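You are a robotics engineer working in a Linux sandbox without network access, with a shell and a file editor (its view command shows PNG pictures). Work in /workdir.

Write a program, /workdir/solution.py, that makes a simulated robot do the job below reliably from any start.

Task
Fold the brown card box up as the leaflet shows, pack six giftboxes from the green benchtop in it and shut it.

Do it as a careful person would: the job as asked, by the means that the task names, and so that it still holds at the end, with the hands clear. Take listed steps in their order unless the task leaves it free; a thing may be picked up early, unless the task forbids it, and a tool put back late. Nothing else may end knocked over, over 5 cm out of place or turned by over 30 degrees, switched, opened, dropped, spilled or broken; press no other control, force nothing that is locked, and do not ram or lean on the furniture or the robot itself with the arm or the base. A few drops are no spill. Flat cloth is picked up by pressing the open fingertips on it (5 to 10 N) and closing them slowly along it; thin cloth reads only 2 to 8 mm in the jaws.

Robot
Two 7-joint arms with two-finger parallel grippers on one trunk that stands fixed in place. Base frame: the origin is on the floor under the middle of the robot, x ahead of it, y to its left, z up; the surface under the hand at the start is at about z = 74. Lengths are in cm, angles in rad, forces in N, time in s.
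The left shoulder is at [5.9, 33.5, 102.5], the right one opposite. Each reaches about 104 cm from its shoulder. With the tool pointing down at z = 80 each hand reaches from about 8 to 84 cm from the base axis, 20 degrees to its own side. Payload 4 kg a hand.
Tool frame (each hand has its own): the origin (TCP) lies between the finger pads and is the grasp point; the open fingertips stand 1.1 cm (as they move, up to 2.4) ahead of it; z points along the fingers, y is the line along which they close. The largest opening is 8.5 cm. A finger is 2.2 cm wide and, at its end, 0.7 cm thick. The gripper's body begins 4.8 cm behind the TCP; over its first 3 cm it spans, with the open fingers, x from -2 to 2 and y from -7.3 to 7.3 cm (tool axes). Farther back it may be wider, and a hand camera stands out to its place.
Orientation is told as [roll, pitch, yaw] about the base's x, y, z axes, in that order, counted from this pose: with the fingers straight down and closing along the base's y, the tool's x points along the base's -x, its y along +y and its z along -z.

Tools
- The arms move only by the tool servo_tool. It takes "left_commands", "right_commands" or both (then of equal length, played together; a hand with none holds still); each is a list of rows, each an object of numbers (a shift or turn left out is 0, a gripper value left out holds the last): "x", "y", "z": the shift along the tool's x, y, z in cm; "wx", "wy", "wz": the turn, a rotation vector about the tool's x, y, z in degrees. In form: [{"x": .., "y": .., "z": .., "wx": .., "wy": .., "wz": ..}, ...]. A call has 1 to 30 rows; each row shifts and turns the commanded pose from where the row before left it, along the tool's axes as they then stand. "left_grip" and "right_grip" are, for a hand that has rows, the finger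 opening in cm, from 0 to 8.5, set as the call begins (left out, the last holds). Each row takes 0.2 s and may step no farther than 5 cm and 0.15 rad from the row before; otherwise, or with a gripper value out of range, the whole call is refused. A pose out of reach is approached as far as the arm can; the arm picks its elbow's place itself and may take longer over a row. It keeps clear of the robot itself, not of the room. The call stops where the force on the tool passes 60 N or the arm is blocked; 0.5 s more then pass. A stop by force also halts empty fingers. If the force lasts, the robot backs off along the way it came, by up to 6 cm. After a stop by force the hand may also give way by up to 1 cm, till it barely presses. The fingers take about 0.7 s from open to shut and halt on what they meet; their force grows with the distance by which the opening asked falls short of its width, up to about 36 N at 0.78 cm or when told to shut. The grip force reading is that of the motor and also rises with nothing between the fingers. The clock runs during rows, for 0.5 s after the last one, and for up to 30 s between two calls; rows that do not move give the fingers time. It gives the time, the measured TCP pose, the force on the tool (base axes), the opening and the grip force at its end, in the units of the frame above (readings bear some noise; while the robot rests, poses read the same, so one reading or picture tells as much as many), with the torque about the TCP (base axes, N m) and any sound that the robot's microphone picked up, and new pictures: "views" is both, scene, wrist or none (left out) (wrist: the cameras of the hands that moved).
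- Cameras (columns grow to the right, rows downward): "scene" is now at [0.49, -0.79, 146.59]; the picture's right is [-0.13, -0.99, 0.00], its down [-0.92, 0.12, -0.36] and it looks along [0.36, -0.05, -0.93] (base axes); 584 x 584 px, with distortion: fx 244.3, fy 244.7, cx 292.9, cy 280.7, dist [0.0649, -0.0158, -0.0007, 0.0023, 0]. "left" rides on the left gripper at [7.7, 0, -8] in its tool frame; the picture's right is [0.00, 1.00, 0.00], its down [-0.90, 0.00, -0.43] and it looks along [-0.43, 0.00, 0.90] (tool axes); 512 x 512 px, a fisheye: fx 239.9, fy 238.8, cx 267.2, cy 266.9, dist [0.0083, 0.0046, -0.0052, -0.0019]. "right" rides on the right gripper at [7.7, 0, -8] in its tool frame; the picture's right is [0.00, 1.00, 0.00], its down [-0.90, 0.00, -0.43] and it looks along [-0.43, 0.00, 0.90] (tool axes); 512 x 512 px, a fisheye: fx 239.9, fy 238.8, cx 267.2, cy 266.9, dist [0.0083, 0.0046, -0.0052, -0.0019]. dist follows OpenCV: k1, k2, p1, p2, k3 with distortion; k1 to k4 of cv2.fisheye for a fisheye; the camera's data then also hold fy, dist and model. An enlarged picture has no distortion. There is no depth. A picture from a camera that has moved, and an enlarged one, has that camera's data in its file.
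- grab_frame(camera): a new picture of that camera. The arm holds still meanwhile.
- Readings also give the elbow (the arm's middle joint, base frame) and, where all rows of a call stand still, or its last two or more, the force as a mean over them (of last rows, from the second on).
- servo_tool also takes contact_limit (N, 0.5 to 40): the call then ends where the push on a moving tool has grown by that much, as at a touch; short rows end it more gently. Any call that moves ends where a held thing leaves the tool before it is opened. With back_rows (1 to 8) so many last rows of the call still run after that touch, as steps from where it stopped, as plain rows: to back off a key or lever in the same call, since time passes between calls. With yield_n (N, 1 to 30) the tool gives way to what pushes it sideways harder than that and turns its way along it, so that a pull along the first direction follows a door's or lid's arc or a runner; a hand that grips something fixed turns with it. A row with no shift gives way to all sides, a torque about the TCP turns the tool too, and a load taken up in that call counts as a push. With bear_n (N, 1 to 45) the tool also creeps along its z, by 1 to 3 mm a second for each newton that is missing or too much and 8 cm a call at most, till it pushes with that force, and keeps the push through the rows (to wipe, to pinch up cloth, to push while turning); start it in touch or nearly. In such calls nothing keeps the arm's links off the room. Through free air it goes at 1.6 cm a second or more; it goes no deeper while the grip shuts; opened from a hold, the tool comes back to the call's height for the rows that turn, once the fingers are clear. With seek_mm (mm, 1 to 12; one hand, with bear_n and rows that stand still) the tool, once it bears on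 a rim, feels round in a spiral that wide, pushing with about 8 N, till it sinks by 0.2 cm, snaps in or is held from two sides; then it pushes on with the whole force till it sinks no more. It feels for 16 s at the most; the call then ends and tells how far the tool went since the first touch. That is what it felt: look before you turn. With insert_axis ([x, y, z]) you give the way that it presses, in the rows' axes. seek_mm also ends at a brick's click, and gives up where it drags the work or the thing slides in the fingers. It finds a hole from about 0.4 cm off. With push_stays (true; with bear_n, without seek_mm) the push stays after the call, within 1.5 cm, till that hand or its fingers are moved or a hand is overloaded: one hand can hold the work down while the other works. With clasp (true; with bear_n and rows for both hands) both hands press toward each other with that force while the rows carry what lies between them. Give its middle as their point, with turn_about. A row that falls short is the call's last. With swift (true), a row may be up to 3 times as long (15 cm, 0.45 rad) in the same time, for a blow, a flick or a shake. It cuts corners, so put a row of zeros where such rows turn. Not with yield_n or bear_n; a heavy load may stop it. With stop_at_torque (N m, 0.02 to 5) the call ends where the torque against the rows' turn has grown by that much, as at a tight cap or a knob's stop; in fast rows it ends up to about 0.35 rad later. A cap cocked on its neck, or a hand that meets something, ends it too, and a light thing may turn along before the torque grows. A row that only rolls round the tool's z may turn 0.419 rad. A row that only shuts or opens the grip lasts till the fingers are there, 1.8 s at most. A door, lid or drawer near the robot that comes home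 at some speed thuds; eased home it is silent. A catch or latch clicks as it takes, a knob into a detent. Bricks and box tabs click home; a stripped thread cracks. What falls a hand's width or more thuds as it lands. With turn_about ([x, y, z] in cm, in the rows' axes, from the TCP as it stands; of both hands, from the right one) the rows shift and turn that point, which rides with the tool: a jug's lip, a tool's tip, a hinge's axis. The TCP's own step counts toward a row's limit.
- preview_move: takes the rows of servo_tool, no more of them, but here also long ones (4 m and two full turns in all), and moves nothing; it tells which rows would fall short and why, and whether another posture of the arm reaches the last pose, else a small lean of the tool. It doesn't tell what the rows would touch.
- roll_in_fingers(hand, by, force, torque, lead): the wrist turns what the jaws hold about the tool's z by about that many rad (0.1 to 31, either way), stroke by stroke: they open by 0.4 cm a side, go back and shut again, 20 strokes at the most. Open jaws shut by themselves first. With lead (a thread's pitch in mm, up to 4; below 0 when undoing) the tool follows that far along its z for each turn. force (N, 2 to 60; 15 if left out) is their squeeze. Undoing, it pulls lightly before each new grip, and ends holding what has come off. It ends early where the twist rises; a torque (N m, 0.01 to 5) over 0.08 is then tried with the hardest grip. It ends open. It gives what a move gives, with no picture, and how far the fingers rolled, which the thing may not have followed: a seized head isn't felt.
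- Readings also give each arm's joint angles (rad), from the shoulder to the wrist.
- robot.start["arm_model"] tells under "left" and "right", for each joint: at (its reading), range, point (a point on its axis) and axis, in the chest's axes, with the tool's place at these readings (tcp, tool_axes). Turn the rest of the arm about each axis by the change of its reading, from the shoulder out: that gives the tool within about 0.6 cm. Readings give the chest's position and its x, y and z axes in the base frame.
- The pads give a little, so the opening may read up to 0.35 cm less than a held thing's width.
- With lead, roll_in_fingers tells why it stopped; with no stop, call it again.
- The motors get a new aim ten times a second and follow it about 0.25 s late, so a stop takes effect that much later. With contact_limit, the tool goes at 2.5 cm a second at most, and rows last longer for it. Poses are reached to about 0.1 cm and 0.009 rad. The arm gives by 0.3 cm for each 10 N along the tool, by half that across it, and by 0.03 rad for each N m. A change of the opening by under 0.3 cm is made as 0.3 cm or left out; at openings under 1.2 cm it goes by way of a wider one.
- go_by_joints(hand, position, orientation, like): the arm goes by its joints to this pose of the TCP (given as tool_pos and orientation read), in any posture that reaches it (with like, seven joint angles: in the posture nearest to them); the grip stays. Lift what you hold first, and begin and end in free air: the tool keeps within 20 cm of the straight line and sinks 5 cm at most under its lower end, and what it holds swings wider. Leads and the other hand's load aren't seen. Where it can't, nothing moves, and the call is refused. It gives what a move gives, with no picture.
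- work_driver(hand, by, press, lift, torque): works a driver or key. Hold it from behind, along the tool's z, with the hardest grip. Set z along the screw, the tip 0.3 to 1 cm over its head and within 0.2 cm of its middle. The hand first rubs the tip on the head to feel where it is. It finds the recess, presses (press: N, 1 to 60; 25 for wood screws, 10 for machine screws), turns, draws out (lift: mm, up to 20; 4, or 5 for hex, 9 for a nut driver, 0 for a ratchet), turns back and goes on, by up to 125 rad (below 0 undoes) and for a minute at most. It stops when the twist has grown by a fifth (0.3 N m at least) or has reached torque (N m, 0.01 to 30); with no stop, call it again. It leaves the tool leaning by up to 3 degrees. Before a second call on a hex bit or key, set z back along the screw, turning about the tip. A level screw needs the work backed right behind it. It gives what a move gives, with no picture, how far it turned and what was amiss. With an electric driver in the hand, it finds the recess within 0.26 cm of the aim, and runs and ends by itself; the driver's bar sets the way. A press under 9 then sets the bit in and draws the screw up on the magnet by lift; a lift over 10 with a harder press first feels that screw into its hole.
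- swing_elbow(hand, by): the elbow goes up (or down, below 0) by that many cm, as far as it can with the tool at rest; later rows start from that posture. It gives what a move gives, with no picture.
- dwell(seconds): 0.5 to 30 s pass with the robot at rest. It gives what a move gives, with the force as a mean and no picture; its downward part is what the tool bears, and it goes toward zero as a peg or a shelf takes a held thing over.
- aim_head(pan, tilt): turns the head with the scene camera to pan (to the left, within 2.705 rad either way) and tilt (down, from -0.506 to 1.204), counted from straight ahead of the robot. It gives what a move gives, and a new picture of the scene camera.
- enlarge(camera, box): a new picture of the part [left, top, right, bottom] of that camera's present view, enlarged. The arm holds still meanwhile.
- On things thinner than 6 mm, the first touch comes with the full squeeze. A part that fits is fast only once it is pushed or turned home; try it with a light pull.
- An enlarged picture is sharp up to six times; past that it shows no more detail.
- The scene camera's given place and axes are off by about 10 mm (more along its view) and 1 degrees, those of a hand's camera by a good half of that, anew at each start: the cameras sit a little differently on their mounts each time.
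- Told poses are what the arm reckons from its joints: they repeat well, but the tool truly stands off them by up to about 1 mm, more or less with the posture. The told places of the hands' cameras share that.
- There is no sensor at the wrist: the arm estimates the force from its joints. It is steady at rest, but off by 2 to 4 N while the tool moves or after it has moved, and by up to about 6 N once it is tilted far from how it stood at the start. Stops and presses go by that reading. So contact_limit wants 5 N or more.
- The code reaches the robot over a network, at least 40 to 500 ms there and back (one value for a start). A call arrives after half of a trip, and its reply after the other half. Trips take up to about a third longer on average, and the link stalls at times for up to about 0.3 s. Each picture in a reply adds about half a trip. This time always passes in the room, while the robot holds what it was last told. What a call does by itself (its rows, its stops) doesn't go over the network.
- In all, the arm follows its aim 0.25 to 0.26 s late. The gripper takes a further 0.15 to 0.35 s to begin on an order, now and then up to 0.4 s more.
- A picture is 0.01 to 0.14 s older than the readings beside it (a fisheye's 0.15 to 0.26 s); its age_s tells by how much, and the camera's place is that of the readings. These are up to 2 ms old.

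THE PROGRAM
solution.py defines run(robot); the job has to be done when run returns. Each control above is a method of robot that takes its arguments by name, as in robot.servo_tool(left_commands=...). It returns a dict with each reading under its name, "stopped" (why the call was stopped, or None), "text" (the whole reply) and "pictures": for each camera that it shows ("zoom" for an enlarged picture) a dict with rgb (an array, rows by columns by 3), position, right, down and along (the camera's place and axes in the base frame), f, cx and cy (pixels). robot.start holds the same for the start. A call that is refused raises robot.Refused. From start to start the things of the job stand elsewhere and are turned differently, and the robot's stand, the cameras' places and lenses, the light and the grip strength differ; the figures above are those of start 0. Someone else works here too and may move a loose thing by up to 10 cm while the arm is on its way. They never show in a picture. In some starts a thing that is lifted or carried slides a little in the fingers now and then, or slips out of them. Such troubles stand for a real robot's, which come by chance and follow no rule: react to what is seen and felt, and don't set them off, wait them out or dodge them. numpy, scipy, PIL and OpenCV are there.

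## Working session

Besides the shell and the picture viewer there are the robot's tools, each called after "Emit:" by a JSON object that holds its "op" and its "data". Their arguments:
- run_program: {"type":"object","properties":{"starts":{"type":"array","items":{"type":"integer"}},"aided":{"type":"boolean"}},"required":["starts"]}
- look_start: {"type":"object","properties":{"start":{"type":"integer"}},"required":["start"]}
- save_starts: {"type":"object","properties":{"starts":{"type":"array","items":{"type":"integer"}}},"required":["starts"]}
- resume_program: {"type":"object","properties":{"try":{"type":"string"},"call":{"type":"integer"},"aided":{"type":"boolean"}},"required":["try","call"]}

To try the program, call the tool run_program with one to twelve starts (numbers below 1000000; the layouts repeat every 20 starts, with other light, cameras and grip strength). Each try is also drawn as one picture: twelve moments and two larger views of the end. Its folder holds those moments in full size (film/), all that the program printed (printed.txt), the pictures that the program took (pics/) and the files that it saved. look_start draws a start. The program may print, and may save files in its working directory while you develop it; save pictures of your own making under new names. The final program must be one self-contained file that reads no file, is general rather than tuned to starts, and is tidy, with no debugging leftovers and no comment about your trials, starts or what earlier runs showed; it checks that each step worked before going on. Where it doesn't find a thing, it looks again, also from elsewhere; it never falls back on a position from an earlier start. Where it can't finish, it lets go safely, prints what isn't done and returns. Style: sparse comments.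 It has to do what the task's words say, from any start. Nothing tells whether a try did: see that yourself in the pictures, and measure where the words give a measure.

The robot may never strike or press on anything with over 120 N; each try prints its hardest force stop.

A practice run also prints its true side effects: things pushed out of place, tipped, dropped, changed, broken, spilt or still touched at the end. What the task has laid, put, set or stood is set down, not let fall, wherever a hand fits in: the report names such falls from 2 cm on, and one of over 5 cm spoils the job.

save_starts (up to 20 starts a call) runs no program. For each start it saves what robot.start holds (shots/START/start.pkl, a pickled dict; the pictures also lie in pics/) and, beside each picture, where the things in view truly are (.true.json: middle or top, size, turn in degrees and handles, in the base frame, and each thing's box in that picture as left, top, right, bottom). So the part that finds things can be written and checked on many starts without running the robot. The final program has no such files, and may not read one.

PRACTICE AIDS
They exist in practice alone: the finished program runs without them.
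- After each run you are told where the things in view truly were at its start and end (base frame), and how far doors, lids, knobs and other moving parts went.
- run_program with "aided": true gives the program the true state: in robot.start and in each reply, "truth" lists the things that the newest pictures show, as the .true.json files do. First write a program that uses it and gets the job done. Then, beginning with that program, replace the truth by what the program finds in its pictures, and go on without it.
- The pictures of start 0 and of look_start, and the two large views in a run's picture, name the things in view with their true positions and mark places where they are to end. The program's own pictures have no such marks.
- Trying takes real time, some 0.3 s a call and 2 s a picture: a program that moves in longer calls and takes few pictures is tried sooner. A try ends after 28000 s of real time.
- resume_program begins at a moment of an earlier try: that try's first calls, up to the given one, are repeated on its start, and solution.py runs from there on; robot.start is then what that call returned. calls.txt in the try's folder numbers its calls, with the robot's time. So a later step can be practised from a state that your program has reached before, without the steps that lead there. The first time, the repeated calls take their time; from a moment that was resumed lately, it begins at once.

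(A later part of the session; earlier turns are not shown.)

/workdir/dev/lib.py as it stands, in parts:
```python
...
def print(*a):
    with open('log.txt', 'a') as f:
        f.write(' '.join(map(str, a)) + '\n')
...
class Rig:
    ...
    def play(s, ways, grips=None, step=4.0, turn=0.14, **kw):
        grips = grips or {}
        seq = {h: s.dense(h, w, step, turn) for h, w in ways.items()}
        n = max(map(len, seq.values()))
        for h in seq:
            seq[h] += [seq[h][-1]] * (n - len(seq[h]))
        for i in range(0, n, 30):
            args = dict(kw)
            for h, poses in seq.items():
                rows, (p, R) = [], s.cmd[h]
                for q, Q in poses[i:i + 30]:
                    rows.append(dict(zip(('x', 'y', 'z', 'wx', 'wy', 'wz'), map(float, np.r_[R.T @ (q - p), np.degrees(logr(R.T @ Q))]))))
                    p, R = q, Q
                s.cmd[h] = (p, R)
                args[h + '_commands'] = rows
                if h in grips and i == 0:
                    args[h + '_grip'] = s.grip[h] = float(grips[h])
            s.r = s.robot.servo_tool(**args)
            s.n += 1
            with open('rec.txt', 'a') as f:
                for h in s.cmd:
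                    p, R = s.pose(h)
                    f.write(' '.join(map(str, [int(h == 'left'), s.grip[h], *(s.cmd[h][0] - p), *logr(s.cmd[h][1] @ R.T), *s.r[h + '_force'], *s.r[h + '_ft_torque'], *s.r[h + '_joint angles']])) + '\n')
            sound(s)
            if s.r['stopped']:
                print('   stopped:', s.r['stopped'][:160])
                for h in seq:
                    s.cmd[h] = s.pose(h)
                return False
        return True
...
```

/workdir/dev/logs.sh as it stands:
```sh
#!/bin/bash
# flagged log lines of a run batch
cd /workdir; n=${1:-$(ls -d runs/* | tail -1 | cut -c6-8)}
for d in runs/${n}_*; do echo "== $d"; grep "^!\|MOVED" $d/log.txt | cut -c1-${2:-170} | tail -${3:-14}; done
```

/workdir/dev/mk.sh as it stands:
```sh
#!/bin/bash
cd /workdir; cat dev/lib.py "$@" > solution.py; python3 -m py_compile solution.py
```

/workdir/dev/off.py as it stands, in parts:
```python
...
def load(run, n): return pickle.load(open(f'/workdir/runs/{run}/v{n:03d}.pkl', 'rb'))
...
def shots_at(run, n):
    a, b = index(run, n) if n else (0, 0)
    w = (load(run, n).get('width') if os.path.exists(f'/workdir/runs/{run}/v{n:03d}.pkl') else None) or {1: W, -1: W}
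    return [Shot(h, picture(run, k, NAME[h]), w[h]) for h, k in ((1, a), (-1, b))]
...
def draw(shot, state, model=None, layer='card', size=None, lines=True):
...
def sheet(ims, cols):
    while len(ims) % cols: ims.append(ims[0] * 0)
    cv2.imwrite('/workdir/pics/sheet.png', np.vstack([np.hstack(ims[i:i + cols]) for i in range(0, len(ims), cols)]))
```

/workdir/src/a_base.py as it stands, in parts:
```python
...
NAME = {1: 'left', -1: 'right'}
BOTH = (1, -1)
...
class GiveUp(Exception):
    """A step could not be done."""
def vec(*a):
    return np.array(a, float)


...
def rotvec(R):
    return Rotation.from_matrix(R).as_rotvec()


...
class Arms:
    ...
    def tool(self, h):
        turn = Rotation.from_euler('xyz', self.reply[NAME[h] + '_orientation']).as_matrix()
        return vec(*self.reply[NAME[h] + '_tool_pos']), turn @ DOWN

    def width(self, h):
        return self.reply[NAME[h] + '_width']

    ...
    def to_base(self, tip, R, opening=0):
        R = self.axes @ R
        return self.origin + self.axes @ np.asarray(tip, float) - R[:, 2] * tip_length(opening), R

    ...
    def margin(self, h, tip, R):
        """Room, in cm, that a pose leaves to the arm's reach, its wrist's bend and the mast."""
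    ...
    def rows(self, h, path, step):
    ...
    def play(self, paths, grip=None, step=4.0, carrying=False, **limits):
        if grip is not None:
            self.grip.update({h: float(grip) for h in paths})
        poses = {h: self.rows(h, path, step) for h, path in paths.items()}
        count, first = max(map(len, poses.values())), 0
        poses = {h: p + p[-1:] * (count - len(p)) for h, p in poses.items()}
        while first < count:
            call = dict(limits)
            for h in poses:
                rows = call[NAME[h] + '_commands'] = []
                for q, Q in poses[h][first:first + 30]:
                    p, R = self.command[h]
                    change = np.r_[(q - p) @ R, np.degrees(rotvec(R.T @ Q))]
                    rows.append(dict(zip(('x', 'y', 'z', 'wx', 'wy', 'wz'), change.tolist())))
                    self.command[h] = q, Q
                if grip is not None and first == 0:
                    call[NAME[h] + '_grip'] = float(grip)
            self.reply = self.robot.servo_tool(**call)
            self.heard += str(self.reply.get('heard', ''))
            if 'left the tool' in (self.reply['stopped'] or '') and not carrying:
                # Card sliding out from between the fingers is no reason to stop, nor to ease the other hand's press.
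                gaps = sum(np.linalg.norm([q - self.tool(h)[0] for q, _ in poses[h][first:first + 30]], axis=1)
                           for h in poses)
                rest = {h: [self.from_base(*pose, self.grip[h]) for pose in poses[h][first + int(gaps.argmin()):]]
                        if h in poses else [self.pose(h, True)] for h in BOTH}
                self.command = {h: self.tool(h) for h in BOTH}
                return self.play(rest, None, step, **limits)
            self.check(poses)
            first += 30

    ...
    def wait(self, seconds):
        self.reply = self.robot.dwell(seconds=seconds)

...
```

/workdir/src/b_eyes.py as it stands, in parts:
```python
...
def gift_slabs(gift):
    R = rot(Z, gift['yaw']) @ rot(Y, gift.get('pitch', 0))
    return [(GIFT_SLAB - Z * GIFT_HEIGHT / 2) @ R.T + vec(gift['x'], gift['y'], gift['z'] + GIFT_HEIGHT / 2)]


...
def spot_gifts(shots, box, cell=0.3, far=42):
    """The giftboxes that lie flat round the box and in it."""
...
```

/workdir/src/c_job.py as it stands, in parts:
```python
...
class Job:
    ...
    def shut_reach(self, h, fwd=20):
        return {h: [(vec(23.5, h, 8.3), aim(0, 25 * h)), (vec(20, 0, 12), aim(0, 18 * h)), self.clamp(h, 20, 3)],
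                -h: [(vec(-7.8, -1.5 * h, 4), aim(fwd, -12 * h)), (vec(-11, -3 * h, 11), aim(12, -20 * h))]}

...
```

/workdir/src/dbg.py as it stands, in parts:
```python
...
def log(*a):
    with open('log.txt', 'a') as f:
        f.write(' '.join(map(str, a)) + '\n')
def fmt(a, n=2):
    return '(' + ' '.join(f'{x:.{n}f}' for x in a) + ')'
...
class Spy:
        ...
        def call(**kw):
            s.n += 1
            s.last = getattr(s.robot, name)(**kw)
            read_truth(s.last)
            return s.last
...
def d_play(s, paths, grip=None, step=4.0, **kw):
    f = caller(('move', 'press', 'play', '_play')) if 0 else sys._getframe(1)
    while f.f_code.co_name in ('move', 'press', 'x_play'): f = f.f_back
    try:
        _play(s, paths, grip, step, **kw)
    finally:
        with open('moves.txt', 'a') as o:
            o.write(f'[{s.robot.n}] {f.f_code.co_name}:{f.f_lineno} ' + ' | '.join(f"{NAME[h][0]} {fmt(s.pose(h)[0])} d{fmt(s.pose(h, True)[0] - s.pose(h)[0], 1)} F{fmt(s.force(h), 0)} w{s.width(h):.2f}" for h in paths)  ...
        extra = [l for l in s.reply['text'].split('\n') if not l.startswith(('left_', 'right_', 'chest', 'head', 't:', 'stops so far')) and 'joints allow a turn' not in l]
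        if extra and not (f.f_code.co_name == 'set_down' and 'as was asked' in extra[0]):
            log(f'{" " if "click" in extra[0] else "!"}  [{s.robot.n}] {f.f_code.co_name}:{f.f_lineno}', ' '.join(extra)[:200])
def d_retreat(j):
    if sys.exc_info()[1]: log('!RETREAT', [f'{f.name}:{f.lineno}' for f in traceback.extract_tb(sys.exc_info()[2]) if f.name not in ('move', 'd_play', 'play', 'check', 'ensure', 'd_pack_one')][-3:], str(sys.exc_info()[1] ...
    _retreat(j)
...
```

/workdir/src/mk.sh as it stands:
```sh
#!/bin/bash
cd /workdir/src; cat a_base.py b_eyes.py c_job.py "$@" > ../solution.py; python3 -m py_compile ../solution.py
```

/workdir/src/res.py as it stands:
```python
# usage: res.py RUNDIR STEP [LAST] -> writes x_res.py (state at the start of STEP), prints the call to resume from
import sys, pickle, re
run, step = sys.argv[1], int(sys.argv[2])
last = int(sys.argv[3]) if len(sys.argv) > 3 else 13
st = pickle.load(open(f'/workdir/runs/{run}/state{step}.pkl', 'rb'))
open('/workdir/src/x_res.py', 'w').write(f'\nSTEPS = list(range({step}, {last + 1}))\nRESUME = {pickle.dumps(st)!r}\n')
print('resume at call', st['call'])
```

```bash
cd /workdir; src/mk.sh dbg.py; grep -c stopped runs/051_start3/log.txt
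```

```text
0
```

Emit:
{"op": "run_program", "data": {"starts": [10,19,9,18,6], "aided": true}}

```text
start 10: the program ran to its end; ended at 724 s after 350 calls; force stops 0; side effects: none; picture: runs/052_start10/film.png
truly, at the start (base frame, cm): brown card box middle [35.6, -7.8, 74.1], turned -80.0 degrees; giftbox middle [55.7, 16.6, 74.8], turned -110.0 degrees; brown card box inside top [35.8, -7.8, 74.3], turned -80.0 degrees; giftbox middle [36.1, 17.5, 74.8], turned -108.0 degrees; giftbox middle [46.0, -29.6, 74.8], turned -122.0 degrees; giftbox middle [24.4, 9.0, 74.8], turned -95.0 degrees; giftbox middle [37.5, -28.8, 74.8], turned -106.0 degrees; giftbox middle [29.2, -29.6, 74.8], turned -102.0 degrees; brown card box right back ear middle [46.7, -18.0, 74.1], turned to 0.0 degrees (shut 90.0, open 0.0); brown card box right side middle [37.8, -19.7, 74.1], turned to 0.0 degrees (shut 90.0, open 0.0); yellow earring card middle [48.5, -48.4, 77.5], turned -90.0 degrees; yellow earring card middle [42.7, -48.4, 77.5], turned -90.0 degrees; brown card box left back ear middle [42.3, 5.7, 74.1], turned to 0.0 degrees (shut 90.0, open 0.0); brown card box left lid wing middle [51.3, 6.4, 74.1], turned to 0.0 degrees (shut 90.0, open 0.0); green earring card middle [36.9, -48.4, 77.5], turned -90.0 degrees; brown card box right lid wing middle [55.3, -15.5, 74.1], turned to 0.0 degrees (shut 90.0, open 0.0)
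truly, at the end (base frame, cm): brown card box inside top [34.9, -7.4, 74.3], turned -81.0 degrees; brown card box right lid wing middle [36.8, -16.8, 76.3], turned to 95.8 degrees (shut 90.0, open 0.0); brown card box right side middle [36.4, -17.4, 76.1], turned to 89.9 degrees (shut 90.0, open 0.0); brown card box left lid wing middle [33.6, 2.1, 76.3], turned to 95.2 degrees (shut 90.0, open 0.0); brown card box left side middle [33.0, 2.6, 76.1], turned to 90.4 degrees (shut 90.0, open 0.0); brown card box lid middle [35.4, -7.3, 77.7], turned to 95.6 degrees (shut 90.0, open 0.0); brown card box back wall middle [41.9, -6.2, 76.1], turned to 87.0 degrees (shut 90.0, open 0.0); brown card box wall top middle [27.9, -8.5, 78.0], turned to 94.3 degrees (shut 90.0, open 0.0); brown card box lid flap middle [28.8, -8.4, 75.9], turned to 83.7 degrees (shut 90.0, open 0.0); brown card box inner wall middle [28.3, -8.5, 76.1], turned to 84.7 degrees (shut 90.0, open 0.0); brown card box front wall middle [27.6, -8.6, 76.1], turned to 89.3 degrees (shut 90.0, open 0.0); yellow earring card middle [42.7, -48.4, 77.5], turned -90.0 degrees; green earring card middle [36.9, -48.4, 77.5], turned -90.0 degrees; yellow earring card middle [48.5, -48.4, 77.5], turned -90.0 degrees; green earring card middle [42.7, -55.0, 77.5], turned -90.0 degrees; red earring card middle [36.9, -55.0, 77.5], turned -90.0 degrees
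truly, parts that move: brown card box right back ear turns from 90 (shut) to 0 (open) degrees: 0 at the start, -51.4 to 150.9 on the way, 89.3 at the end; brown card box right side turns from 90 (shut) to 0 (open) degrees: 0 at the start, 0 to 152.2 on the way, 89.9 at the end; brown card box left back ear turns from 90 (shut) to 0 (open) degrees: 0 at the start, -40.1 to 153.1 on the way, 89.3 at the end; brown card box left lid wing turns from 90 (shut) to 0 (open) degrees: 0 at the start, 0 to 161.4 on the way, 95.2 at the end; brown card box right lid wing turns from 90 (shut) to 0 (open) degrees: 0 at the start, 0 to 162.7 on the way, 95.8 at the end; brown card box left side turns from 90 (shut) to 0 (open) degrees: 0 at the start, 0 to 149.2 on the way, 90.4 at the end; brown card box back wall turns from 90 (shut) to 0 (open) degrees: -0 at the start, -0.6 to 90.6 on the way, 87 at the end; brown card box lid turns from 90 (shut) to 0 (open) degrees: 0 at the start, -0.3 to 95.6 on the way, 95.6 at the end

start 19: the program ran to its end; ended at 260 s after 123 calls; force stops 0; side effects: none; picture: runs/052_start19/film.png
truly, at the start (base frame, cm): brown card box middle [35.1, -9.0, 74.1], turned -103.0 degrees; giftbox middle [24.9, 11.6, 74.8], turned -61.0 degrees; brown card box inside top [35.2, -9.1, 74.3], turned -103.0 degrees; giftbox middle [40.9, -28.8, 74.8], turned -102.0 degrees; giftbox middle [33.0, 11.1, 74.8], turned -58.0 degrees; giftbox middle [34.2, -36.1, 74.8], turned -103.0 degrees; giftbox middle [43.6, 10.9, 74.8], turned -55.0 degrees; giftbox middle [26.5, -27.2, 74.8], turned -48.0 degrees; yellow earring card middle [48.5, -53.4, 77.5], turned -90.0 degrees; yellow earring card middle [42.7, -53.4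, 77.5], turned -90.0 degrees; red earring card middle [48.5, -60.0, 77.5], turned -90.0 degrees; green earring card middle [36.9, -53.4, 77.5], turned -90.0 degrees; green earring card middle [42.7, -60.0, 77.5], turned -90.0 degrees; card holder middle [43.0, -60.0, 74.8], turned -90.0 degrees; brown card box left lid wing middle [55.0, -2.1, 74.1], turned to 0.0 degrees (shut 90.0, open 0.0); red earring card middle [36.9, -60.0, 77.5], turned -90.0 degrees
truly, at the end (base frame, cm): brown card box middle [34.7, -9.1, 74.2], turned -103.0 degrees; giftbox middle [24.9, 11.6, 74.8], turned -61.0 degrees; brown card box inside top [34.9, -9.1, 74.3], turned -103.0 degrees; giftbox middle [40.9, -28.8, 74.8], turned -102.0 degrees; giftbox middle [33.0, 11.1, 74.8], turned -58.0 degrees; giftbox middle [34.2, -36.1, 74.8], turned -103.0 degrees; giftbox middle [43.6, 10.9, 74.8], turned -55.0 degrees; giftbox middle [26.5, -27.2, 74.8], turned -48.0 degrees; brown card box right back ear middle [41.1, -21.6, 76.1], turned to -15.4 degrees (shut 90.0, open 0.0); brown card box left back ear middle [43.2, -2.5, 76.4], turned to 88.0 degrees (shut 90.0, open 0.0); brown card box left side middle [37.0, 1.1, 76.1], turned to 81.2 degrees (shut 90.0, open 0.0); brown card box right side middle [32.5, -19.1, 76.1], turned to 87.2 degrees (shut 90.0, open 0.0); brown card box left lid wing middle [54.7, -2.1, 74.2], turned to 0.0 degrees (shut 90.0, open 0.0); brown card box right lid wing middle [49.8, -23.9, 74.2], turned to 0.0 degrees (shut 90.0, open 0.0); brown card box right front ear middle [23.4, -17.7, 76.1], turned to -15.4 degrees (shut 90.0, open 0.0); brown card box left front ear middle [28.3, 3.9, 76.0], turned to -18.4 degrees (shut 90.0, open 0.0)
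truly, parts that move: brown card box left lid wing turns from 90 (shut) to 0 (open) degrees: 0 at the start, 0 to 0 on the way, 0 at the end; brown card box left back ear turns from 90 (shut) to 0 (open) degrees: 0 at the start, -38.1 to 150.3 on the way, 88 at the end; brown card box right back ear turns from 90 (shut) to 0 (open) degrees: 0 at the start, -32.6 to 0 on the way, -15.4 at the end; brown card box left side turns from 90 (shut) to 0 (open) degrees: 0 at the start, 0 to 148.7 on the way, 81.2 at the end; brown card box right side turns from 90 (shut) to 0 (open) degrees: 0 at the start, 0 to 147.4 on the way, 87.2 at the end; brown card box right lid wing turns from 90 (shut) to 0 (open) degrees: 0 at the start, 0 to 0 on the way, 0 at the end; brown card box back wall turns from 90 (shut) to 0 (open) degrees: -0 at the start, -0 to -0 on the way, 0 at the end; brown card box lid turns from 90 (shut) to 0 (open) degrees: 0 at the start, 0 to 0 on the way, 0 at the end

start 9: the program ran to its end; ended at 851 s after 344 calls; force stops 0; side effects: none; picture: runs/052_start9/film.png
truly, at the start (base frame, cm): brown card box middle [55.6, 6.5, 74.1], turned -94.0 degrees; giftbox middle [68.6, -12.1, 74.8], turned -89.0 degrees; brown card box inside top [55.8, 6.5, 74.3], turned -94.0 degrees; giftbox middle [53.2, 30.7, 74.8], turned -97.0 degrees; giftbox middle [38.5, 25.6, 74.8], turned -114.0 degrees; giftbox middle [43.2, -17.2, 74.8], turned -99.0 degrees; giftbox middle [55.2, -16.3, 74.8], turned -98.0 degrees; giftbox middle [65.4, 30.1, 74.8], turned -76.0 degrees; brown card box right side middle [54.8, -5.6, 74.1], turned to 0.0 degrees (shut 90.0, open 0.0); brown card box right front ear middle [45.6, -4.9, 74.1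], turned to 0.0 degrees (shut 90.0, open 0.0); brown card box right back ear middle [63.9, -6.1, 74.1], turned to 0.0 degrees (shut 90.0, open 0.0); brown card box left front ear middle [47.2, 19.2, 74.1], turned to 0.0 degrees (shut 90.0, open 0.0); green earring card middle [51.8, -38.4, 77.5], turned -90.0 degrees; yellow earring card middle [57.6, -38.4, 77.5], turned -90.0 degrees; brown card box left side middle [56.4, 18.6, 74.1], turned to 0.0 degrees (shut 90.0, open 0.0); yellow earring card middle [63.4, -38.4, 77.5], turned -90.0 degrees
truly, at the end (base frame, cm): brown card box inside top [48.1, 6.6, 74.3], turned -93.0 degrees; brown card box left lid wing middle [49.0, 16.2, 76.3], turned to 93.4 degrees (shut 90.0, open 0.0); brown card box left side middle [48.5, 16.7, 76.1], turned to 90.1 degrees (shut 90.0, open 0.0); brown card box right lid wing middle [47.9, -3.0, 76.3], turned to 94.9 degrees (shut 90.0, open 0.0); brown card box right side middle [47.3, -3.5, 76.1], turned to 90.0 degrees (shut 90.0, open 0.0); brown card box lid middle [48.6, 6.6, 77.8], turned to 95.5 degrees (shut 90.0, open 0.0); brown card box back wall middle [55.2, 6.2, 76.1], turned to 87.0 degrees (shut 90.0, open 0.0); brown card box wall top middle [41.1, 7.0, 78.1], turned to 89.8 degrees (shut 90.0, open 0.0); brown card box lid flap middle [41.9, 6.9, 75.9], turned to 83.8 degrees (shut 90.0, open 0.0); brown card box inner wall middle [41.4, 7.0, 76.1], turned to 89.2 degrees (shut 90.0, open 0.0); brown card box front wall middle [40.7, 7.0, 76.1], turned to 89.2 degrees (shut 90.0, open 0.0); green earring card middle [51.8, -38.4, 77.5], turned -90.0 degrees; yellow earring card middle [57.6, -38.4, 77.5], turned -90.0 degrees; yellow earring card middle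 [63.4, -38.4, 77.5], turned -90.0 degrees; red earring card middle [51.9, -45.0, 77.5], turned -90.0 degrees; green earring card middle [57.7, -45.0, 77.5], turned -90.0 degrees
truly, parts that move: brown card box right side turns from 90 (shut) to 0 (open) degrees: 0 at the start, 0 to 148.6 on the way, 90 at the end; brown card box right front ear turns from 90 (shut) to 0 (open) degrees: 0 at the start, -37.7 to 154.9 on the way, 89.5 at the end; brown card box right back ear turns from 90 (shut) to 0 (open) degrees: 0 at the start, -37.7 to 152.1 on the way, 89.3 at the end; brown card box left front ear turns from 90 (shut) to 0 (open) degrees: 0 at the start, -33.6 to 153.5 on the way, 89.5 at the end; brown card box left side turns from 90 (shut) to 0 (open) degrees: 0 at the start, 0 to 147.7 on the way, 90.1 at the end; brown card box left back ear turns from 90 (shut) to 0 (open) degrees: 0 at the start, -33.5 to 150.9 on the way, 89.3 at the end; brown card box left lid wing turns from 90 (shut) to 0 (open) degrees: 0 at the start, 0 to 158.5 on the way, 93.4 at the end; brown card box right lid wing turns from 90 (shut) to 0 (open) degrees: 0 at the start, 0 to 161 on the way, 94.9 at the end

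start 18: the program ran to its end; ended at 715 s after 344 calls; force stops 0; side effects: none; picture: runs/052_start18/film.png
truly, at the start (base frame, cm): brown card box middle [47.1, -13.1, 74.1], turned -63.0 degrees; giftbox middle [44.7, 10.0, 74.8], turned -57.0 degrees; brown card box inside top [47.2, -13.1, 74.3], turned -63.0 degrees; giftbox middle [68.7, -21.1, 74.8], turned -71.0 degrees; giftbox middle [53.4, 14.2, 74.8], turned -87.0 degrees; giftbox middle [35.4, 4.9, 74.8], turned -74.0 degrees; giftbox middle [44.7, -34.4, 74.8], turned -89.0 degrees; giftbox middle [33.9, -34.0, 74.8], turned -116.0 degrees; brown card box right front ear middle [44.3, -28.1, 74.1], turned to 0.0 degrees (shut 90.0, open 0.0); brown card box right side middle [52.5, -23.9, 74.1], turned to 0.0 degrees (shut 90.0, open 0.0); yellow earring card middle [52.7, -53.4, 77.5], turned -90.0 degrees; green earring card middle [46.9, -53.4, 77.5], turned -90.0 degrees; yellow earring card middle [58.5, -53.4, 77.5], turned -90.0 degrees; brown card box right back ear middle [60.6, -19.8, 74.1], turned to 0.0 degrees (shut 90.0, open 0.0); brown card box left lid wing middle [58.0, 4.9, 74.1], turned to 0.0 degrees (shut 90.0, open 0.0); brown card box front wall middle [38.9, -17.3, 74.1], turned to -0.0 degrees (shut 90.0, open 0.0)
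truly, at the end (base frame, cm): brown card box inside top [46.2, -12.6, 74.3], turned -63.0 degrees; brown card box left lid wing middle [42.2, -3.9, 76.3], turned to 93.9 degrees (shut 90.0, open 0.0); brown card box left side middle [41.5, -3.6, 76.1], turned to 90.2 degrees (shut 90.0, open 0.0); brown card box right lid wing middle [50.8, -21.0, 76.3], turned to 95.3 degrees (shut 90.0, open 0.0); brown card box right side middle [50.6, -21.8, 76.1], turned to 90.2 degrees (shut 90.0, open 0.0); brown card box lid middle [46.7, -12.4, 77.8], turned to 95.5 degrees (shut 90.0, open 0.0); brown card box back wall middle [52.5, -9.4, 76.1], turned to 87.0 degrees (shut 90.0, open 0.0); brown card box wall top middle [39.9, -15.8, 78.1], turned to 89.9 degrees (shut 90.0, open 0.0); brown card box lid flap middle [40.7, -15.4, 75.9], turned to 83.8 degrees (shut 90.0, open 0.0); brown card box inner wall middle [40.3, -15.6, 76.1], turned to 89.1 degrees (shut 90.0, open 0.0); brown card box front wall middle [39.6, -15.9, 76.1], turned to 89.2 degrees (shut 90.0, open 0.0); yellow earring card middle [58.5, -53.4, 77.5], turned -90.0 degrees; yellow earring card middle [52.7, -53.4, 77.5], turned -90.0 degrees; green earring card middle [46.9, -53.4, 77.5], turned -90.0 degrees; leaflet middle [87.6, -10.0, 87.3], turned -89.0 degrees; red earring card middle [58.5, -60.0, 77.5], turned -90.0 degrees
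truly, parts that move: brown card box right front ear turns from 90 (shut) to 0 (open) degrees: 0 at the start, -35.5 to 152.6 on the way, 89.5 at the end; brown card box right side turns from 90 (shut) to 0 (open) degrees: 0 at the start, 0 to 148.1 on the way, 90.2 at the end; brown card box right back ear turns from 90 (shut) to 0 (open) degrees: 0 at the start, -35.4 to 151.9 on the way, 89.3 at the end; brown card box left lid wing turns from 90 (shut) to 0 (open) degrees: 0 at the start, 0 to 159.1 on the way, 93.9 at the end; brown card box front wall turns from 90 (shut) to 0 (open) degrees: -0 at the start, -0 to 90.7 on the way, 89.2 at the end; brown card box left back ear turns from 90 (shut) to 0 (open) degrees: 0 at the start, -40.2 to 154.1 on the way, 89.3 at the end; brown card box left side turns from 90 (shut) to 0 (open) degrees: 0 at the start, 0 to 149.2 on the way, 90.2 at the end; brown card box right lid wing turns from 90 (shut) to 0 (open) degrees: 0 at the start, 0 to 161.8 on the way, 95.3 at the end

start 6: the program ran to its end; ended at 770 s after 348 calls; force stops 0; side effects: none; picture: runs/052_start6/film.png
truly, at the start (base frame, cm): brown card box middle [38.1, 7.0, 74.1], turned -111.0 degrees; giftbox middle [42.0, 26.6, 74.8], turned -67.0 degrees; brown card box inside top [38.2, 7.0, 74.3], turned -111.0 degrees; giftbox middle [47.1, -22.5, 74.8], turned -85.0 degrees; giftbox middle [31.1, -16.6, 74.8], turned -72.0 degrees; giftbox middle [51.6, 28.6, 74.8], turned -105.0 degrees; giftbox middle [29.3, 28.8, 74.8], turned -76.0 degrees; giftbox middle [42.0, -13.8, 74.8], turned -113.0 degrees; brown card box right lid wing middle [51.0, -9.7, 74.1], turned to 0.0 degrees (shut 90.0, open 0.0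); brown card box left side middle [42.3, 18.4, 74.1], turned to 0.0 degrees (shut 90.0, open 0.0); brown card box left back ear middle [50.8, 15.2, 74.1], turned to 0.0 degrees (shut 90.0, open 0.0); brown card box right back ear middle [42.3, -7.5, 74.1], turned to 0.0 degrees (shut 90.0, open 0.0); brown card box left front ear middle [33.7, 21.6, 74.1], turned to 0.0 degrees (shut 90.0, open 0.0); brown card box lid middle [54.7, 0.8, 74.1], turned to 0.0 degrees (shut 90.0, open 0.0); brown card box lid flap middle [62.3, -2.1, 74.1], turned to 0.0 degrees (shut 90.0, open 0.0); brown card box left lid wing middle [58.8, 11.1, 74.1], turned to 0.0 degrees (shut 90.0, open 0.0)
truly, at the end (base frame, cm): brown card box middle [37.4, 7.3, 74.1], turned -111.0 degrees; giftbox middle [38.2, 0.7, 75.1], turned -112.0 degrees; brown card box inside top [37.6, 7.2, 74.3], turned -111.0 degrees; giftbox middle [42.3, 11.7, 75.1], turned -111.0 degrees; giftbox middle [37.2, 13.8, 75.1], turned -110.0 degrees; giftbox middle [32.9, 2.7, 75.1], turned -111.0 degrees; giftbox middle [35.1, 8.3, 75.1], turned -111.0 degrees; giftbox middle [40.3, 6.2, 75.1], turned -111.0 degrees; brown card box left lid wing middle [54.7, 10.9, 81.9], turned to 95.1 degrees (shut 90.0, open 0.0); brown card box right lid wing middle [47.9, -7.0, 81.9], turned to 93.4 degrees (shut 90.0, open 0.0); brown card box left side middle [41.1, 16.8, 76.1], turned to 90.1 degrees (shut 90.0, open 0.0); brown card box right side middle [33.8, -2.2, 76.1], turned to 89.9 degrees (shut 90.0, open 0.0); brown card box left back ear middle [46.7, 12.2, 76.1], turned to 87.8 degrees (shut 90.0, open 0.0); brown card box right back ear middle [41.1, -2.6, 76.1], turned to 87.8 degrees (shut 90.0, open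 0.0); brown card box lid middle [52.0, 1.8, 80.6], turned to 0.1 degrees (shut 90.0, open 0.0); brown card box lid flap middle [57.0, -0.2, 86.2], turned to 49.0 degrees (shut 90.0, open 0.0)
truly, parts that move: brown card box right lid wing turns from 90 (shut) to 0 (open) degrees: 0 at the start, 0 to 157.1 on the way, 93.4 at the end; brown card box left side turns from 90 (shut) to 0 (open) degrees: 0 at the start, 0 to 148.9 on the way, 90.1 at the end; brown card box left back ear turns from 90 (shut) to 0 (open) degrees: 0 at the start, -38.9 to 152 on the way, 87.8 at the end; brown card box right back ear turns from 90 (shut) to 0 (open) degrees: 0 at the start, -35.6 to 151.9 on the way, 87.8 at the end; brown card box left front ear turns from 90 (shut) to 0 (open) degrees: 0 at the start, -38.9 to 151.8 on the way, 89.5 at the end; brown card box lid turns from 90 (shut) to 0 (open) degrees: 0 at the start, -0.2 to 1.4 on the way, 0.1 at the end; brown card box lid flap turns from 90 (shut) to 0 (open) degrees: 0 at the start, 0 to 61.1 on the way, 49 at the end; brown card box left lid wing turns from 90 (shut) to 0 (open) degrees: 0 at the start, 0 to 159.9 on the way, 95.1 at the end
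```

```bash
cd /workdir; dev/logs.sh 052 170 16
```

```text
== runs/052_start10
 [9] survey sh0.96 MOVED(0.9 -1.1)+0 err(-0.1 0.0)+0.3   
!  [319] shut:1065 left hand out of reach, approached as far as the arm can: row 9 (row 9: the arm would meet the robot's body; short by 2.2 cm and 0.0 rad)
!RETREAT ['shut:1065'] a hand fell short
!DONE 350 calls 1078s S:90/90 EF:90/90 EB:89/89 F:89/94/85 B:87/96/84 W:95/96
== runs/052_start18
!  [1] view:619 right hand out of reach, approached as far as the arm can: row 8 (row 8: joint 7 at its end (1 is at the shoulder); short by 1.6 cm and 0.087 rad)
![80] look sh0.99 err(0.1 0.1)-0.5 left front ear=96(90) left back ear=88(90) | S:80/87 EF:90/-17 EB:90/-17 
!DONE 344 calls 1053s S:90/90 EF:90/90 EB:89/89 F:89/90/89 B:87/96/84 W:94/95
== runs/052_start19
!  [4] view:619 right hand out of reach, approached as far as the arm can: row 12 (row 12: joint 7 at its end (1 is at the shoulder); short by 0.6 cm and 0.14 rad)
 [9] survey sh0.96 MOVED(0.8 0.8)+2 err(0.1 -0.2)+2.1   
!  [75] fold_ear:724 left hand out of reach, approached as far as the arm can: row 3 (row 3: the arm would meet the other arm; short by 0.7 cm and 0.0 rad)
!RETREAT ['fold_ears:732', 'fold_ear:724'] a hand fell short
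![80] look sh0.99 err(0.2 -0.0)+0.2 left front ear=-28(-18) left back ear=88(88) | S:81/87 EF:-18/-15 EB:88/-15 
!  [89] fold_ear:724 left hand out of reach, approached as far as the arm can: row 4 (row 4: the arm would meet the other arm; short by 0.6 cm and 0.0 rad)
!RETREAT ['fold_ears:732', 'fold_ear:724'] a hand fell short
![94] look sh0.99 err(0.2 -0.1)+0.3 left front ear=-28(-18) left back ear=88(88) | S:81/87 EF:-18/-15 EB:88/-15 
!  [103] fold_ear:724 left hand out of reach, approached as far as the arm can: row 4 (row 4: the arm would meet the other arm; short by 0.6 cm and 0.0 rad)
!RETREAT ['fold_ears:732', 'fold_ear:724'] a hand fell short
![108] look sh0.99 err(0.2 -0.0)+0.3 left front ear=-28(-18) left back ear=88(88) | S:81/87 EF:-18/-15 EB:88/-15 
!  [117] fold_ear:724 left hand out of reach, approached as far as the arm can: row 4 (row 4: the arm would meet the other arm; short by 0.5 cm and 0.0 rad)
!RETREAT ['fold_ears:732', 'fold_ear:724'] a hand fell short
!  [118] retreat:615 left hand out of reach, approached as far as the arm can: row 5 (row 5: the arm would meet the other arm; short by 1.2 cm and 0.0 rad)
![122] look sh0.98 err(0.2 0.0)+0.4 left front ear=-28(-18) left back ear=88(88) | S:81/87 EF:-18/-15 EB:88/-15 
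!CRASH ['ensure:1134'] GiveUp(Blocked('a hand fell short'))
== runs/052_start6
![98] look sh0.99 err(0.1 -0.1)-0.4 right front ear=98(89) right back ear=86(88) | S:81/81 EF:89/89 EB:88/88 
!  [99] take_sides:746 left hand out of reach, approached as far as the arm can: row 7 (row 7: joint 6 at its end (1 is at the shoulder); short by 0.4 cm and 0.035 rad)
![301] gifts seen 6 known 6 true 6 1.6@(-1 6 87)
!RETREAT ['pack:1028', 'pack_one:980'] missed the giftbox
!  [328] shut:1065 right hand out of reach, approached as far as the arm can: row 8 (row 8: the arm would meet the robot's body; short by 1.0 cm and 0.0 rad)
!RETREAT ['shut:1065'] a hand fell short
!  [333] shut:1065 right hand out of reach, approached as far as the arm can: row 7 (row 7: the arm would meet the robot's body; short by 0.8 cm and 0.0 rad)
!RETREAT ['shut:1065'] a hand fell short
!  [338] shut:1065 right hand out of reach, approached as far as the arm can: row 7 (row 7: the arm would meet the robot's body; short by 0.8 cm and 0.0 rad) the right fo
!RETREAT ['shut:1065'] a hand fell short
!  [343] shut:1065 right hand out of reach, approached as far as the arm can: row 7 (row 7: the arm would meet the robot's body; short by 1.1 cm and 0.0 rad)
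!RETREAT ['shut:1065'] a hand fell short
!CRASH ['ensure:1134'] GiveUp(Blocked('a hand fell short'))
== runs/052_start9
!DONE 344 calls 1190s S:90/90 EF:90/90 EB:89/89 F:89/90/89 B:87/96/84 W:93/95
```

```bash
cd /workdir; grep -h "room" runs/052_start19/log.txt | head -4; grep -v "^ \[\|held\|gift" runs/052_start6/log.txt | cut -c1-260 | sed -n '1,40p' | grep -v "^--" | head -20; grep "shut" runs/052_start10/log.txt | cut -c1-100; sed -n '/^\[7[3-5]\]/p' runs/052_start19/moves.txt; python3 - <<'E'
import cv2, glob, numpy as np
a=[cv2.imread(sorted(glob.glob('/workdir/runs/052_start19/film/*'))[k]) for k in (7,8)]+[cv2.imread(sorted(glob.glob('/workdir/runs/052_start6/film/*'))[k]) for k in (11,)]
cv2.imwrite('/workdir/pics/sheet.png', np.hstack([cv2.resize(i,(450,450)) for i in a]))
import pickle
s=pickle.load(open('/workdir/shots/0/start.pkl','rb'))
m=s['arm_model']['left']
for k in m: print(k, np.round(np.array(m[k],float),2).tolist())
E
```

```text
   raise_panel (1.5 0.0) room 4.7
   raise_panel (0.0 -10.0) room 4.3
 calib z 74.00>74.08 (0.99 0.99 0.99 0.99 0.99 0.99)
 calib z 73.89>73.89 
   raise_panel (0.0 -10.0) room 4.4
![98] look sh0.99 err(0.1 -0.1)-0.4 right front ear=98(89) right back ear=86(88) | S:81/81 EF:89/89 EB:88/88 
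   lift_front (50.0 8.0) room 5.3
!  [99] take_sides:746 left hand out of reach, approached as far as the arm can: row 7 (row 7: joint 6 at its end (1 is at the shoulder); short by 0.4 cm and 0.035 rad)
   lock_front (-1.0 -31.0 0.0) room 8.5
   [139] lock_front:857 heard: click, click
   raise_back (25.0 -14.8 3.0) room 3.3
   raise_panel (20.5 0.0) room 4.5
   lower_tray (25.0 3.0) room 4.6
!  [328] shut:1065 right hand out of reach, approached as far as the arm can: row 8 (row 8: the arm would meet the robot's body; short by 1.0 cm and 0.0 rad)
!RETREAT ['shut:1065'] a hand fell short
!  [333] shut:1065 right hand out of reach, approached as far as the arm can: row 7 (row 7: the arm would meet the robot's body; short by 0.8 cm and 0.0 rad)
!RETREAT ['shut:1065'] a hand fell short
!  [338] shut:1065 right hand out of reach, approached as far as the arm can: row 7 (row 7: the arm would meet the robot's body; short by 0.8 cm and 0.0 rad) the right forearm leant on something, up to 10 N
!RETREAT ['shut:1065'] a hand fell short
!  [343] shut:1065 right hand out of reach, approached as far as the arm can: row 7 (row 7: the arm would meet the robot's body; short by 1.1 cm and 0.0 rad)
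!RETREAT ['shut:1065'] a hand fell short
!CRASH ['ensure:1134'] GiveUp(Blocked('a hand fell short'))
   shut (-1.0 20.0) room 4.8
!  [319] shut:1065 left hand out of reach, approached as far as the arm can: row 9 (row 9: the arm w
!RETREAT ['shut:1065'] a hand fell short
   shut (-1.0 20.0) room 4.8
[73] fold_ear:726 l (9.70 7.98 6.49) d(0.0 0.0 0.0) F(-1 0 -1) w0.00 
[74] fold_ear:723 l (-5.51 12.44 2.61) d(0.0 0.1 0.0) F(-1 -2 2) w0.00 
[75] fold_ear:724 l (-5.52 12.47 1.23) d(0.0 0.0 0.0) F(-0 0 2) w0.00 
at [-0.18, 0.35, -0.5, 1.56, 0.17, 1.27, 2.8]
range [[-3.05, 3.05], [-2.2, 2.2], [-3.05, 3.05], [0.03, 2.53], [-3.05, 3.05], [-2.04, 2.04], [-3.05, 3.05]]
point [[6.0, 33.0, -12.84], [5.9, 33.53, 0.0], [12.91, 35.49, 19.75], [19.86, 36.22, 39.6], [38.45, 28.93, 33.59], [47.98, 25.51, 30.48], [47.99, 25.48, 13.74]]
axis [[0.0, 0.0, -1.0], [-0.18, 0.98, 0.0], [0.34, 0.06, 0.94], [0.28, 0.94, -0.17], [0.9, -0.32, -0.29], [0.34, 0.94, -0.0], [0.0, -0.0, -1.0]]
slides [0.0, 0.0, 0.0, 0.0, 0.0, 0.0, 0.0]
tcp [48.01, 25.47, -0.47]
tool_axes [[-1.0, 0.0, -0.0], [0.0, 1.0, -0.0], [0.0, -0.0, -1.0]]
```

View /workdir/pics/sheet.png

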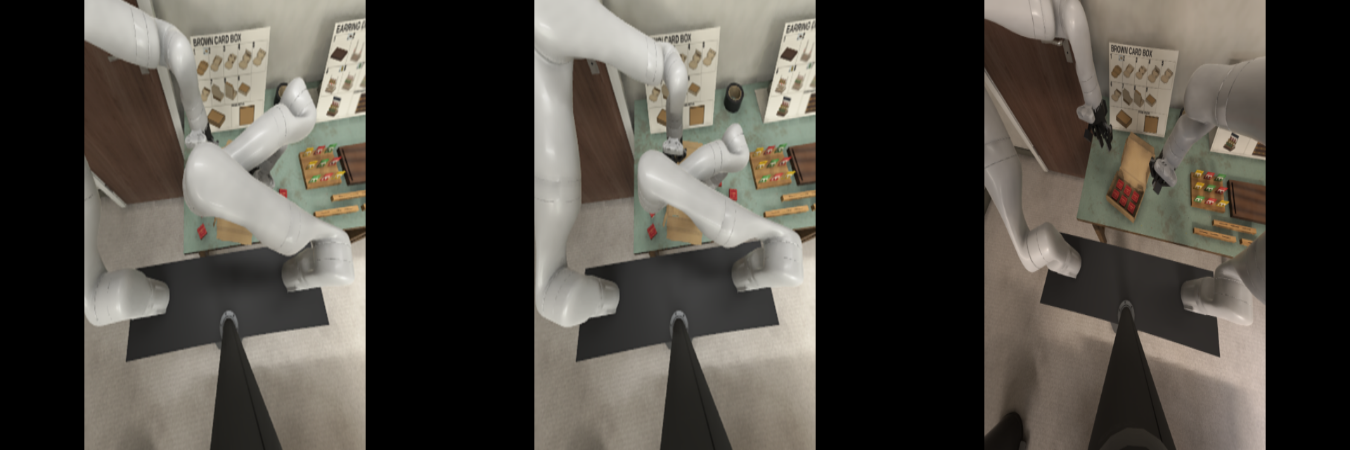

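```bash
cd /workdir; python3 - <<'E'
s=open('src/dbg.py').read()
s=s.replace('''w{s.width(h):.2f}" for h in paths)''','''w{s.width(h):.2f} s{swivel(s, h):.0f} q{fmt(np.degrees(s.reply[NAME[h] + '_joint angles'])[4:], 0)}" for h in paths)''')
s=s.replace("def d_retreat(j):",'''def swivel(s, h):
    p, R = s.tool(h); out = p - 31 * R[:, 2] - s.shoulder[h]; out /= np.linalg.norm(out)
    up = Z - out * out[2]; up /= np.linalg.norm(up); e = vec(*s.reply[NAME[h] + '_elbow']) - s.shoulder[h]
    return -h * np.degrees(np.arctan2(e @ np.cross(out, up), e @ up))
def d_retreat(j):''')
open('src/dbg.py','w').write(s)
E
cat > src/x_exp.py <<'E'

def preview(s, paths):
    n = max(map(len, paths.values())); call = {}
    for h, path in paths.items():
        p, R = s.command[h]; rows = call[NAME[h] + '_commands'] = []
        for pose in path + path[-1:] * (n - len(path)):
            q, Q = s.to_base(*pose)
            rows.append(dict(zip(('x', 'y', 'z', 'wx', 'wy', 'wz'), np.r_[(q - p) @ R, np.degrees(rotvec(R.T @ Q))].tolist()))); p, R = q, Q
    t = time.time(); r = s.robot.preview_move(**call); return r, time.time() - t
def x_shut(j):
    s = j.arms
    s.wait(0.5)
    log('!', [(swivel(s, h).round(), s.reply[NAME[h] + '_elbow'], s.reply[NAME[h] + '_joint angles']) for h in BOTH])
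    for h, fwd in ((1, 20), (-1, 20), (1, 12), (-1, 12)):
        paths = j.shut_reach(h, fwd); r, t = preview(s, paths)
        log('!', h, fwd, 'margin %.1f' % min(s.margin(k, *p) for k in paths for p in paths[k]), f'{t:.1f}s', list(r), r['text'][:700])
    for h in BOTH:
        p, R = s.tool(h)
        s.reply = s.robot.go_by_joints(hand=NAME[h], position=(p + 6 * Z).tolist(), orientation=s.reply[NAME[h] + '_orientation'], like=[0, 0.5, -0.6, 1.5, 0.3, 1.3, 2.5])
        log('!go', swivel(s, h).round(), s.reply[NAME[h] + '_joint angles'], s.reply['text'][:120].replace('\n', ' '), s.reply['t'])
        s.reply = s.robot.swing_elbow(hand=NAME[h], by=-5)
        log('!swing', swivel(s, h).round(), s.reply[NAME[h] + '_joint angles'], s.reply['text'][:120].replace('\n', ' '), s.reply['t'])
    raise GiveUp('x')
Job.shut = x_shut
E
python3 src/res.py 052_start6 13; src/mk.sh dbg.py x_res.py x_exp.py
```

```text
resume at call 327
```

Emit:
{"op": "resume_program", "data": {"try": "052_start6", "call": 327, "aided": true}}

```text
start 6: the program ran to its end; ended at 750 s after 10 calls; force stops 0; side effects: none; picture: runs/053_start6/film.png
truly, at the start (base frame, cm): brown card box middle [38.1, 7.0, 74.1], turned -111.0 degrees; giftbox middle [42.0, 26.6, 74.8], turned -67.0 degrees; brown card box inside top [38.2, 7.0, 74.3], turned -111.0 degrees; giftbox middle [47.1, -22.5, 74.8], turned -85.0 degrees; giftbox middle [31.1, -16.6, 74.8], turned -72.0 degrees; giftbox middle [51.6, 28.6, 74.8], turned -105.0 degrees; giftbox middle [29.3, 28.8, 74.8], turned -76.0 degrees; giftbox middle [42.0, -13.8, 74.8], turned -113.0 degrees; brown card box right lid wing middle [51.0, -9.7, 74.1], turned to 0.0 degrees (shut 90.0, open 0.0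); brown card box left side middle [42.3, 18.4, 74.1], turned to 0.0 degrees (shut 90.0, open 0.0); brown card box left back ear middle [50.8, 15.2, 74.1], turned to 0.0 degrees (shut 90.0, open 0.0); brown card box right back ear middle [42.3, -7.5, 74.1], turned to 0.0 degrees (shut 90.0, open 0.0); brown card box left front ear middle [33.7, 21.6, 74.1], turned to 0.0 degrees (shut 90.0, open 0.0); brown card box lid middle [54.7, 0.8, 74.1], turned to 0.0 degrees (shut 90.0, open 0.0); brown card box lid flap middle [62.3, -2.1, 74.1], turned to 0.0 degrees (shut 90.0, open 0.0); brown card box left lid wing middle [58.8, 11.1, 74.1], turned to 0.0 degrees (shut 90.0, open 0.0)
truly, at the end (base frame, cm): brown card box middle [37.4, 7.3, 74.1], turned -111.0 degrees; giftbox middle [38.2, 0.7, 75.1], turned -112.0 degrees; brown card box inside top [37.6, 7.2, 74.3], turned -111.0 degrees; giftbox middle [42.3, 11.7, 75.1], turned -111.0 degrees; giftbox middle [37.2, 13.8, 75.1], turned -110.0 degrees; giftbox middle [32.9, 2.7, 75.1], turned -111.0 degrees; giftbox middle [35.1, 8.3, 75.1], turned -111.0 degrees; giftbox middle [40.3, 6.2, 75.1], turned -111.0 degrees; brown card box right lid wing middle [47.9, -7.0, 81.9], turned to 93.4 degrees (shut 90.0, open 0.0); brown card box left lid wing middle [54.7, 10.9, 81.9], turned to 95.1 degrees (shut 90.0, open 0.0); brown card box lid flap middle [57.0, -0.2, 86.2], turned to 49.0 degrees (shut 90.0, open 0.0); brown card box left back ear middle [46.7, 12.2, 76.1], turned to 87.8 degrees (shut 90.0, open 0.0); brown card box right back ear middle [41.1, -2.6, 76.1], turned to 87.8 degrees (shut 90.0, open 0.0); brown card box lid middle [52.0, 1.8, 80.6], turned to 0.1 degrees (shut 90.0, open 0.0); brown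 card box left side middle [41.1, 16.8, 76.1], turned to 90.1 degrees (shut 90.0, open 0.0); brown card box right side middle [33.8, -2.2, 76.1], turned to 89.9 degrees (shut 90.0, open 0.0)
truly, parts that move: brown card box right lid wing turns from 90 (shut) to 0 (open) degrees: 0 at the start, 0 to 157.1 on the way, 93.4 at the end; brown card box left side turns from 90 (shut) to 0 (open) degrees: 0 at the start, 0 to 148.9 on the way, 90.1 at the end; brown card box left back ear turns from 90 (shut) to 0 (open) degrees: 0 at the start, -38.9 to 152 on the way, 87.8 at the end; brown card box right back ear turns from 90 (shut) to 0 (open) degrees: 0 at the start, -35.6 to 151.9 on the way, 87.8 at the end; brown card box left front ear turns from 90 (shut) to 0 (open) degrees: 0 at the start, -38.9 to 151.8 on the way, 89.5 at the end; brown card box lid turns from 90 (shut) to 0 (open) degrees: 0 at the start, -0.2 to 1.4 on the way, 0.1 at the end; brown card box lid flap turns from 90 (shut) to 0 (open) degrees: 0 at the start, 0 to 61.1 on the way, 49 at the end; brown card box left lid wing turns from 90 (shut) to 0 (open) degrees: 0 at the start, 0 to 159.9 on the way, 95.1 at the end
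```

```bash
cd /workdir; cut -c1-900 runs/053_start6/log.txt
```

```text
-- step 13 at call 327
! [(np.float64(49.0), [33.99, 46.99, 130.71], [-0.435, 0.852, -1.18, 1.51, 0.602, 1.23, 2.738]), (np.float64(-21.0), [13.18, -18.29, 141.2], [1.168, 0.387, 0.951, 1.97, 2.512, -0.909, -0.25])]
! 1 20 margin 5.6 0.5s ['stopped', 'text', 'right hand would fall short', 'truth', 'pictures'] right hand would fall short: row 1 (row 1: the arm would meet the robot's body; short by 1.1 cm and 0.017 rad; another posture of the arm reaches the last pose)
! -1 20 margin -3.0 0.4s ['stopped', 'text', 'left hand would fall short', 'truth', 'pictures'] left hand would fall short: row 1, 2 (row 1: joint 4 at its end (1 is at the shoulder); short by 3.1 cm and 0.052 rad; another posture of the arm reaches the last pose)
! 1 12 margin 5.6 0.4s ['stopped', 'text', 'every row is in reach', 'truth', 'pictures'] every row is in reach
! -1 12 margin 0.5 0.3s ['stopped', 'text', 'every row is in reach', 'truth', 'pictures'] every row is in reach
!go 34.0 [-0.339, 0.649, -0.923, 1.407, 0.307, 1.29, 2.957] t: 734.4 left_tool_pos: [52.16, 18.13, 99.1] left_orientation: [-0.21, -0.005, -0.363] left_force: [0.0, 0.4, -1.7] left 734.4
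!swing 54.0 [-0.456, 0.836, -1.314, 1.4, 0.613, 1.405, 2.71] t: 736.2 left_tool_pos: [52.18, 18.14, 99.11] left_orientation: [-0.211, -0.005, -0.363] left_force: [-1.2, 0.8, 0.4] le 736.2
!go 8.0 [0.091, 0.243, -0.449, 1.815, -0.035, 0.948, 2.276] t: 746.4 left_tool_pos: [52.18, 18.13, 99.11] left_orientation: [-0.21, -0.005, -0.363] left_force: [0.5, 1.3, -0.4] lef 746.4
!swing 39.0 [-0.452, 0.553, -1.361, 1.803, 0.534, 1.058, 1.726] t: 749.1 left_tool_pos: [52.17, 18.13, 99.12] left_orientation: [-0.21, -0.005, -0.363] left_force: [-0.2, 0.8, -1.0] le 749.1
!CRASH ['ensure:1123', 'x_shut:1296'] GiveUp('x')
```

```bash
cd /workdir; sed -n '/^ \[28[0-9]\]/,/-- step 13/p' runs/052_start6/log.txt | cut -c1-110 | head -24; python3 - <<'E'
import sys; sys.path.insert(0, '/workdir/dev')
from off import *
run='052_start6'; n=301
st=load(run,n); shots=shots_at(run,n); box=st['box']
g=spot_gifts(shots,box)
ims=[draw(s,box,lambda b:[x for k in g for x in gift_slabs(k)],'red',size=640) for s in shots]
sheet(ims,2)
E
```

```text
 [282] look sh0.99 err(0.0 -0.1)+0.1   
   gift (20 -24 26) room 0.5 turn 26 pitch 0 slot (-2.4, 0)
 [285] glance sh0.98 err(0.1 0.1)-0.1   
 [292] carry sh0.95 err(-0.1 0.0)+0.1   
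   held (0.0 -0.0 -0.1) p4 0.80/0.62 true (-0.1 0.1 0.1) t0
 [298] look sh0.99 err(0.1 -0.0)+0.0   
   gift (-15 17 32) room 0.5 turn 32 pitch -12 slot (3.1, 0)
 [301] glance sh0.99 err(0.0 -0.1)+0.0   
![301] gifts seen 6 known 6 true 6 1.6@(-1 6 87)
!RETREAT ['pack:1028', 'pack_one:980'] missed the giftbox
 [308] look sh0.99 err(0.0 -0.1)+0.1   
   gift (-14 11 37) room 0.3 turn 37 pitch -12 slot (3.1, 0)
 [311] glance sh0.98 err(-0.0 -0.1)+0.1   
 [318] carry sh0.93 err(0.1 -0.0)+0.1   
   held (0.0 0.1 -0.1) p3 0.77/0.62 true (-0.1 0.0 0.0) t0
 [324] look sh0.99 err(0.0 -0.1)+0.1   
 [327] look sh0.99 err(0.0 -0.0)+0.1 back wall=37 | S:90/90 EB:88/88 B:?/0/49 W:95/93 
-- step 13 at call 327
```

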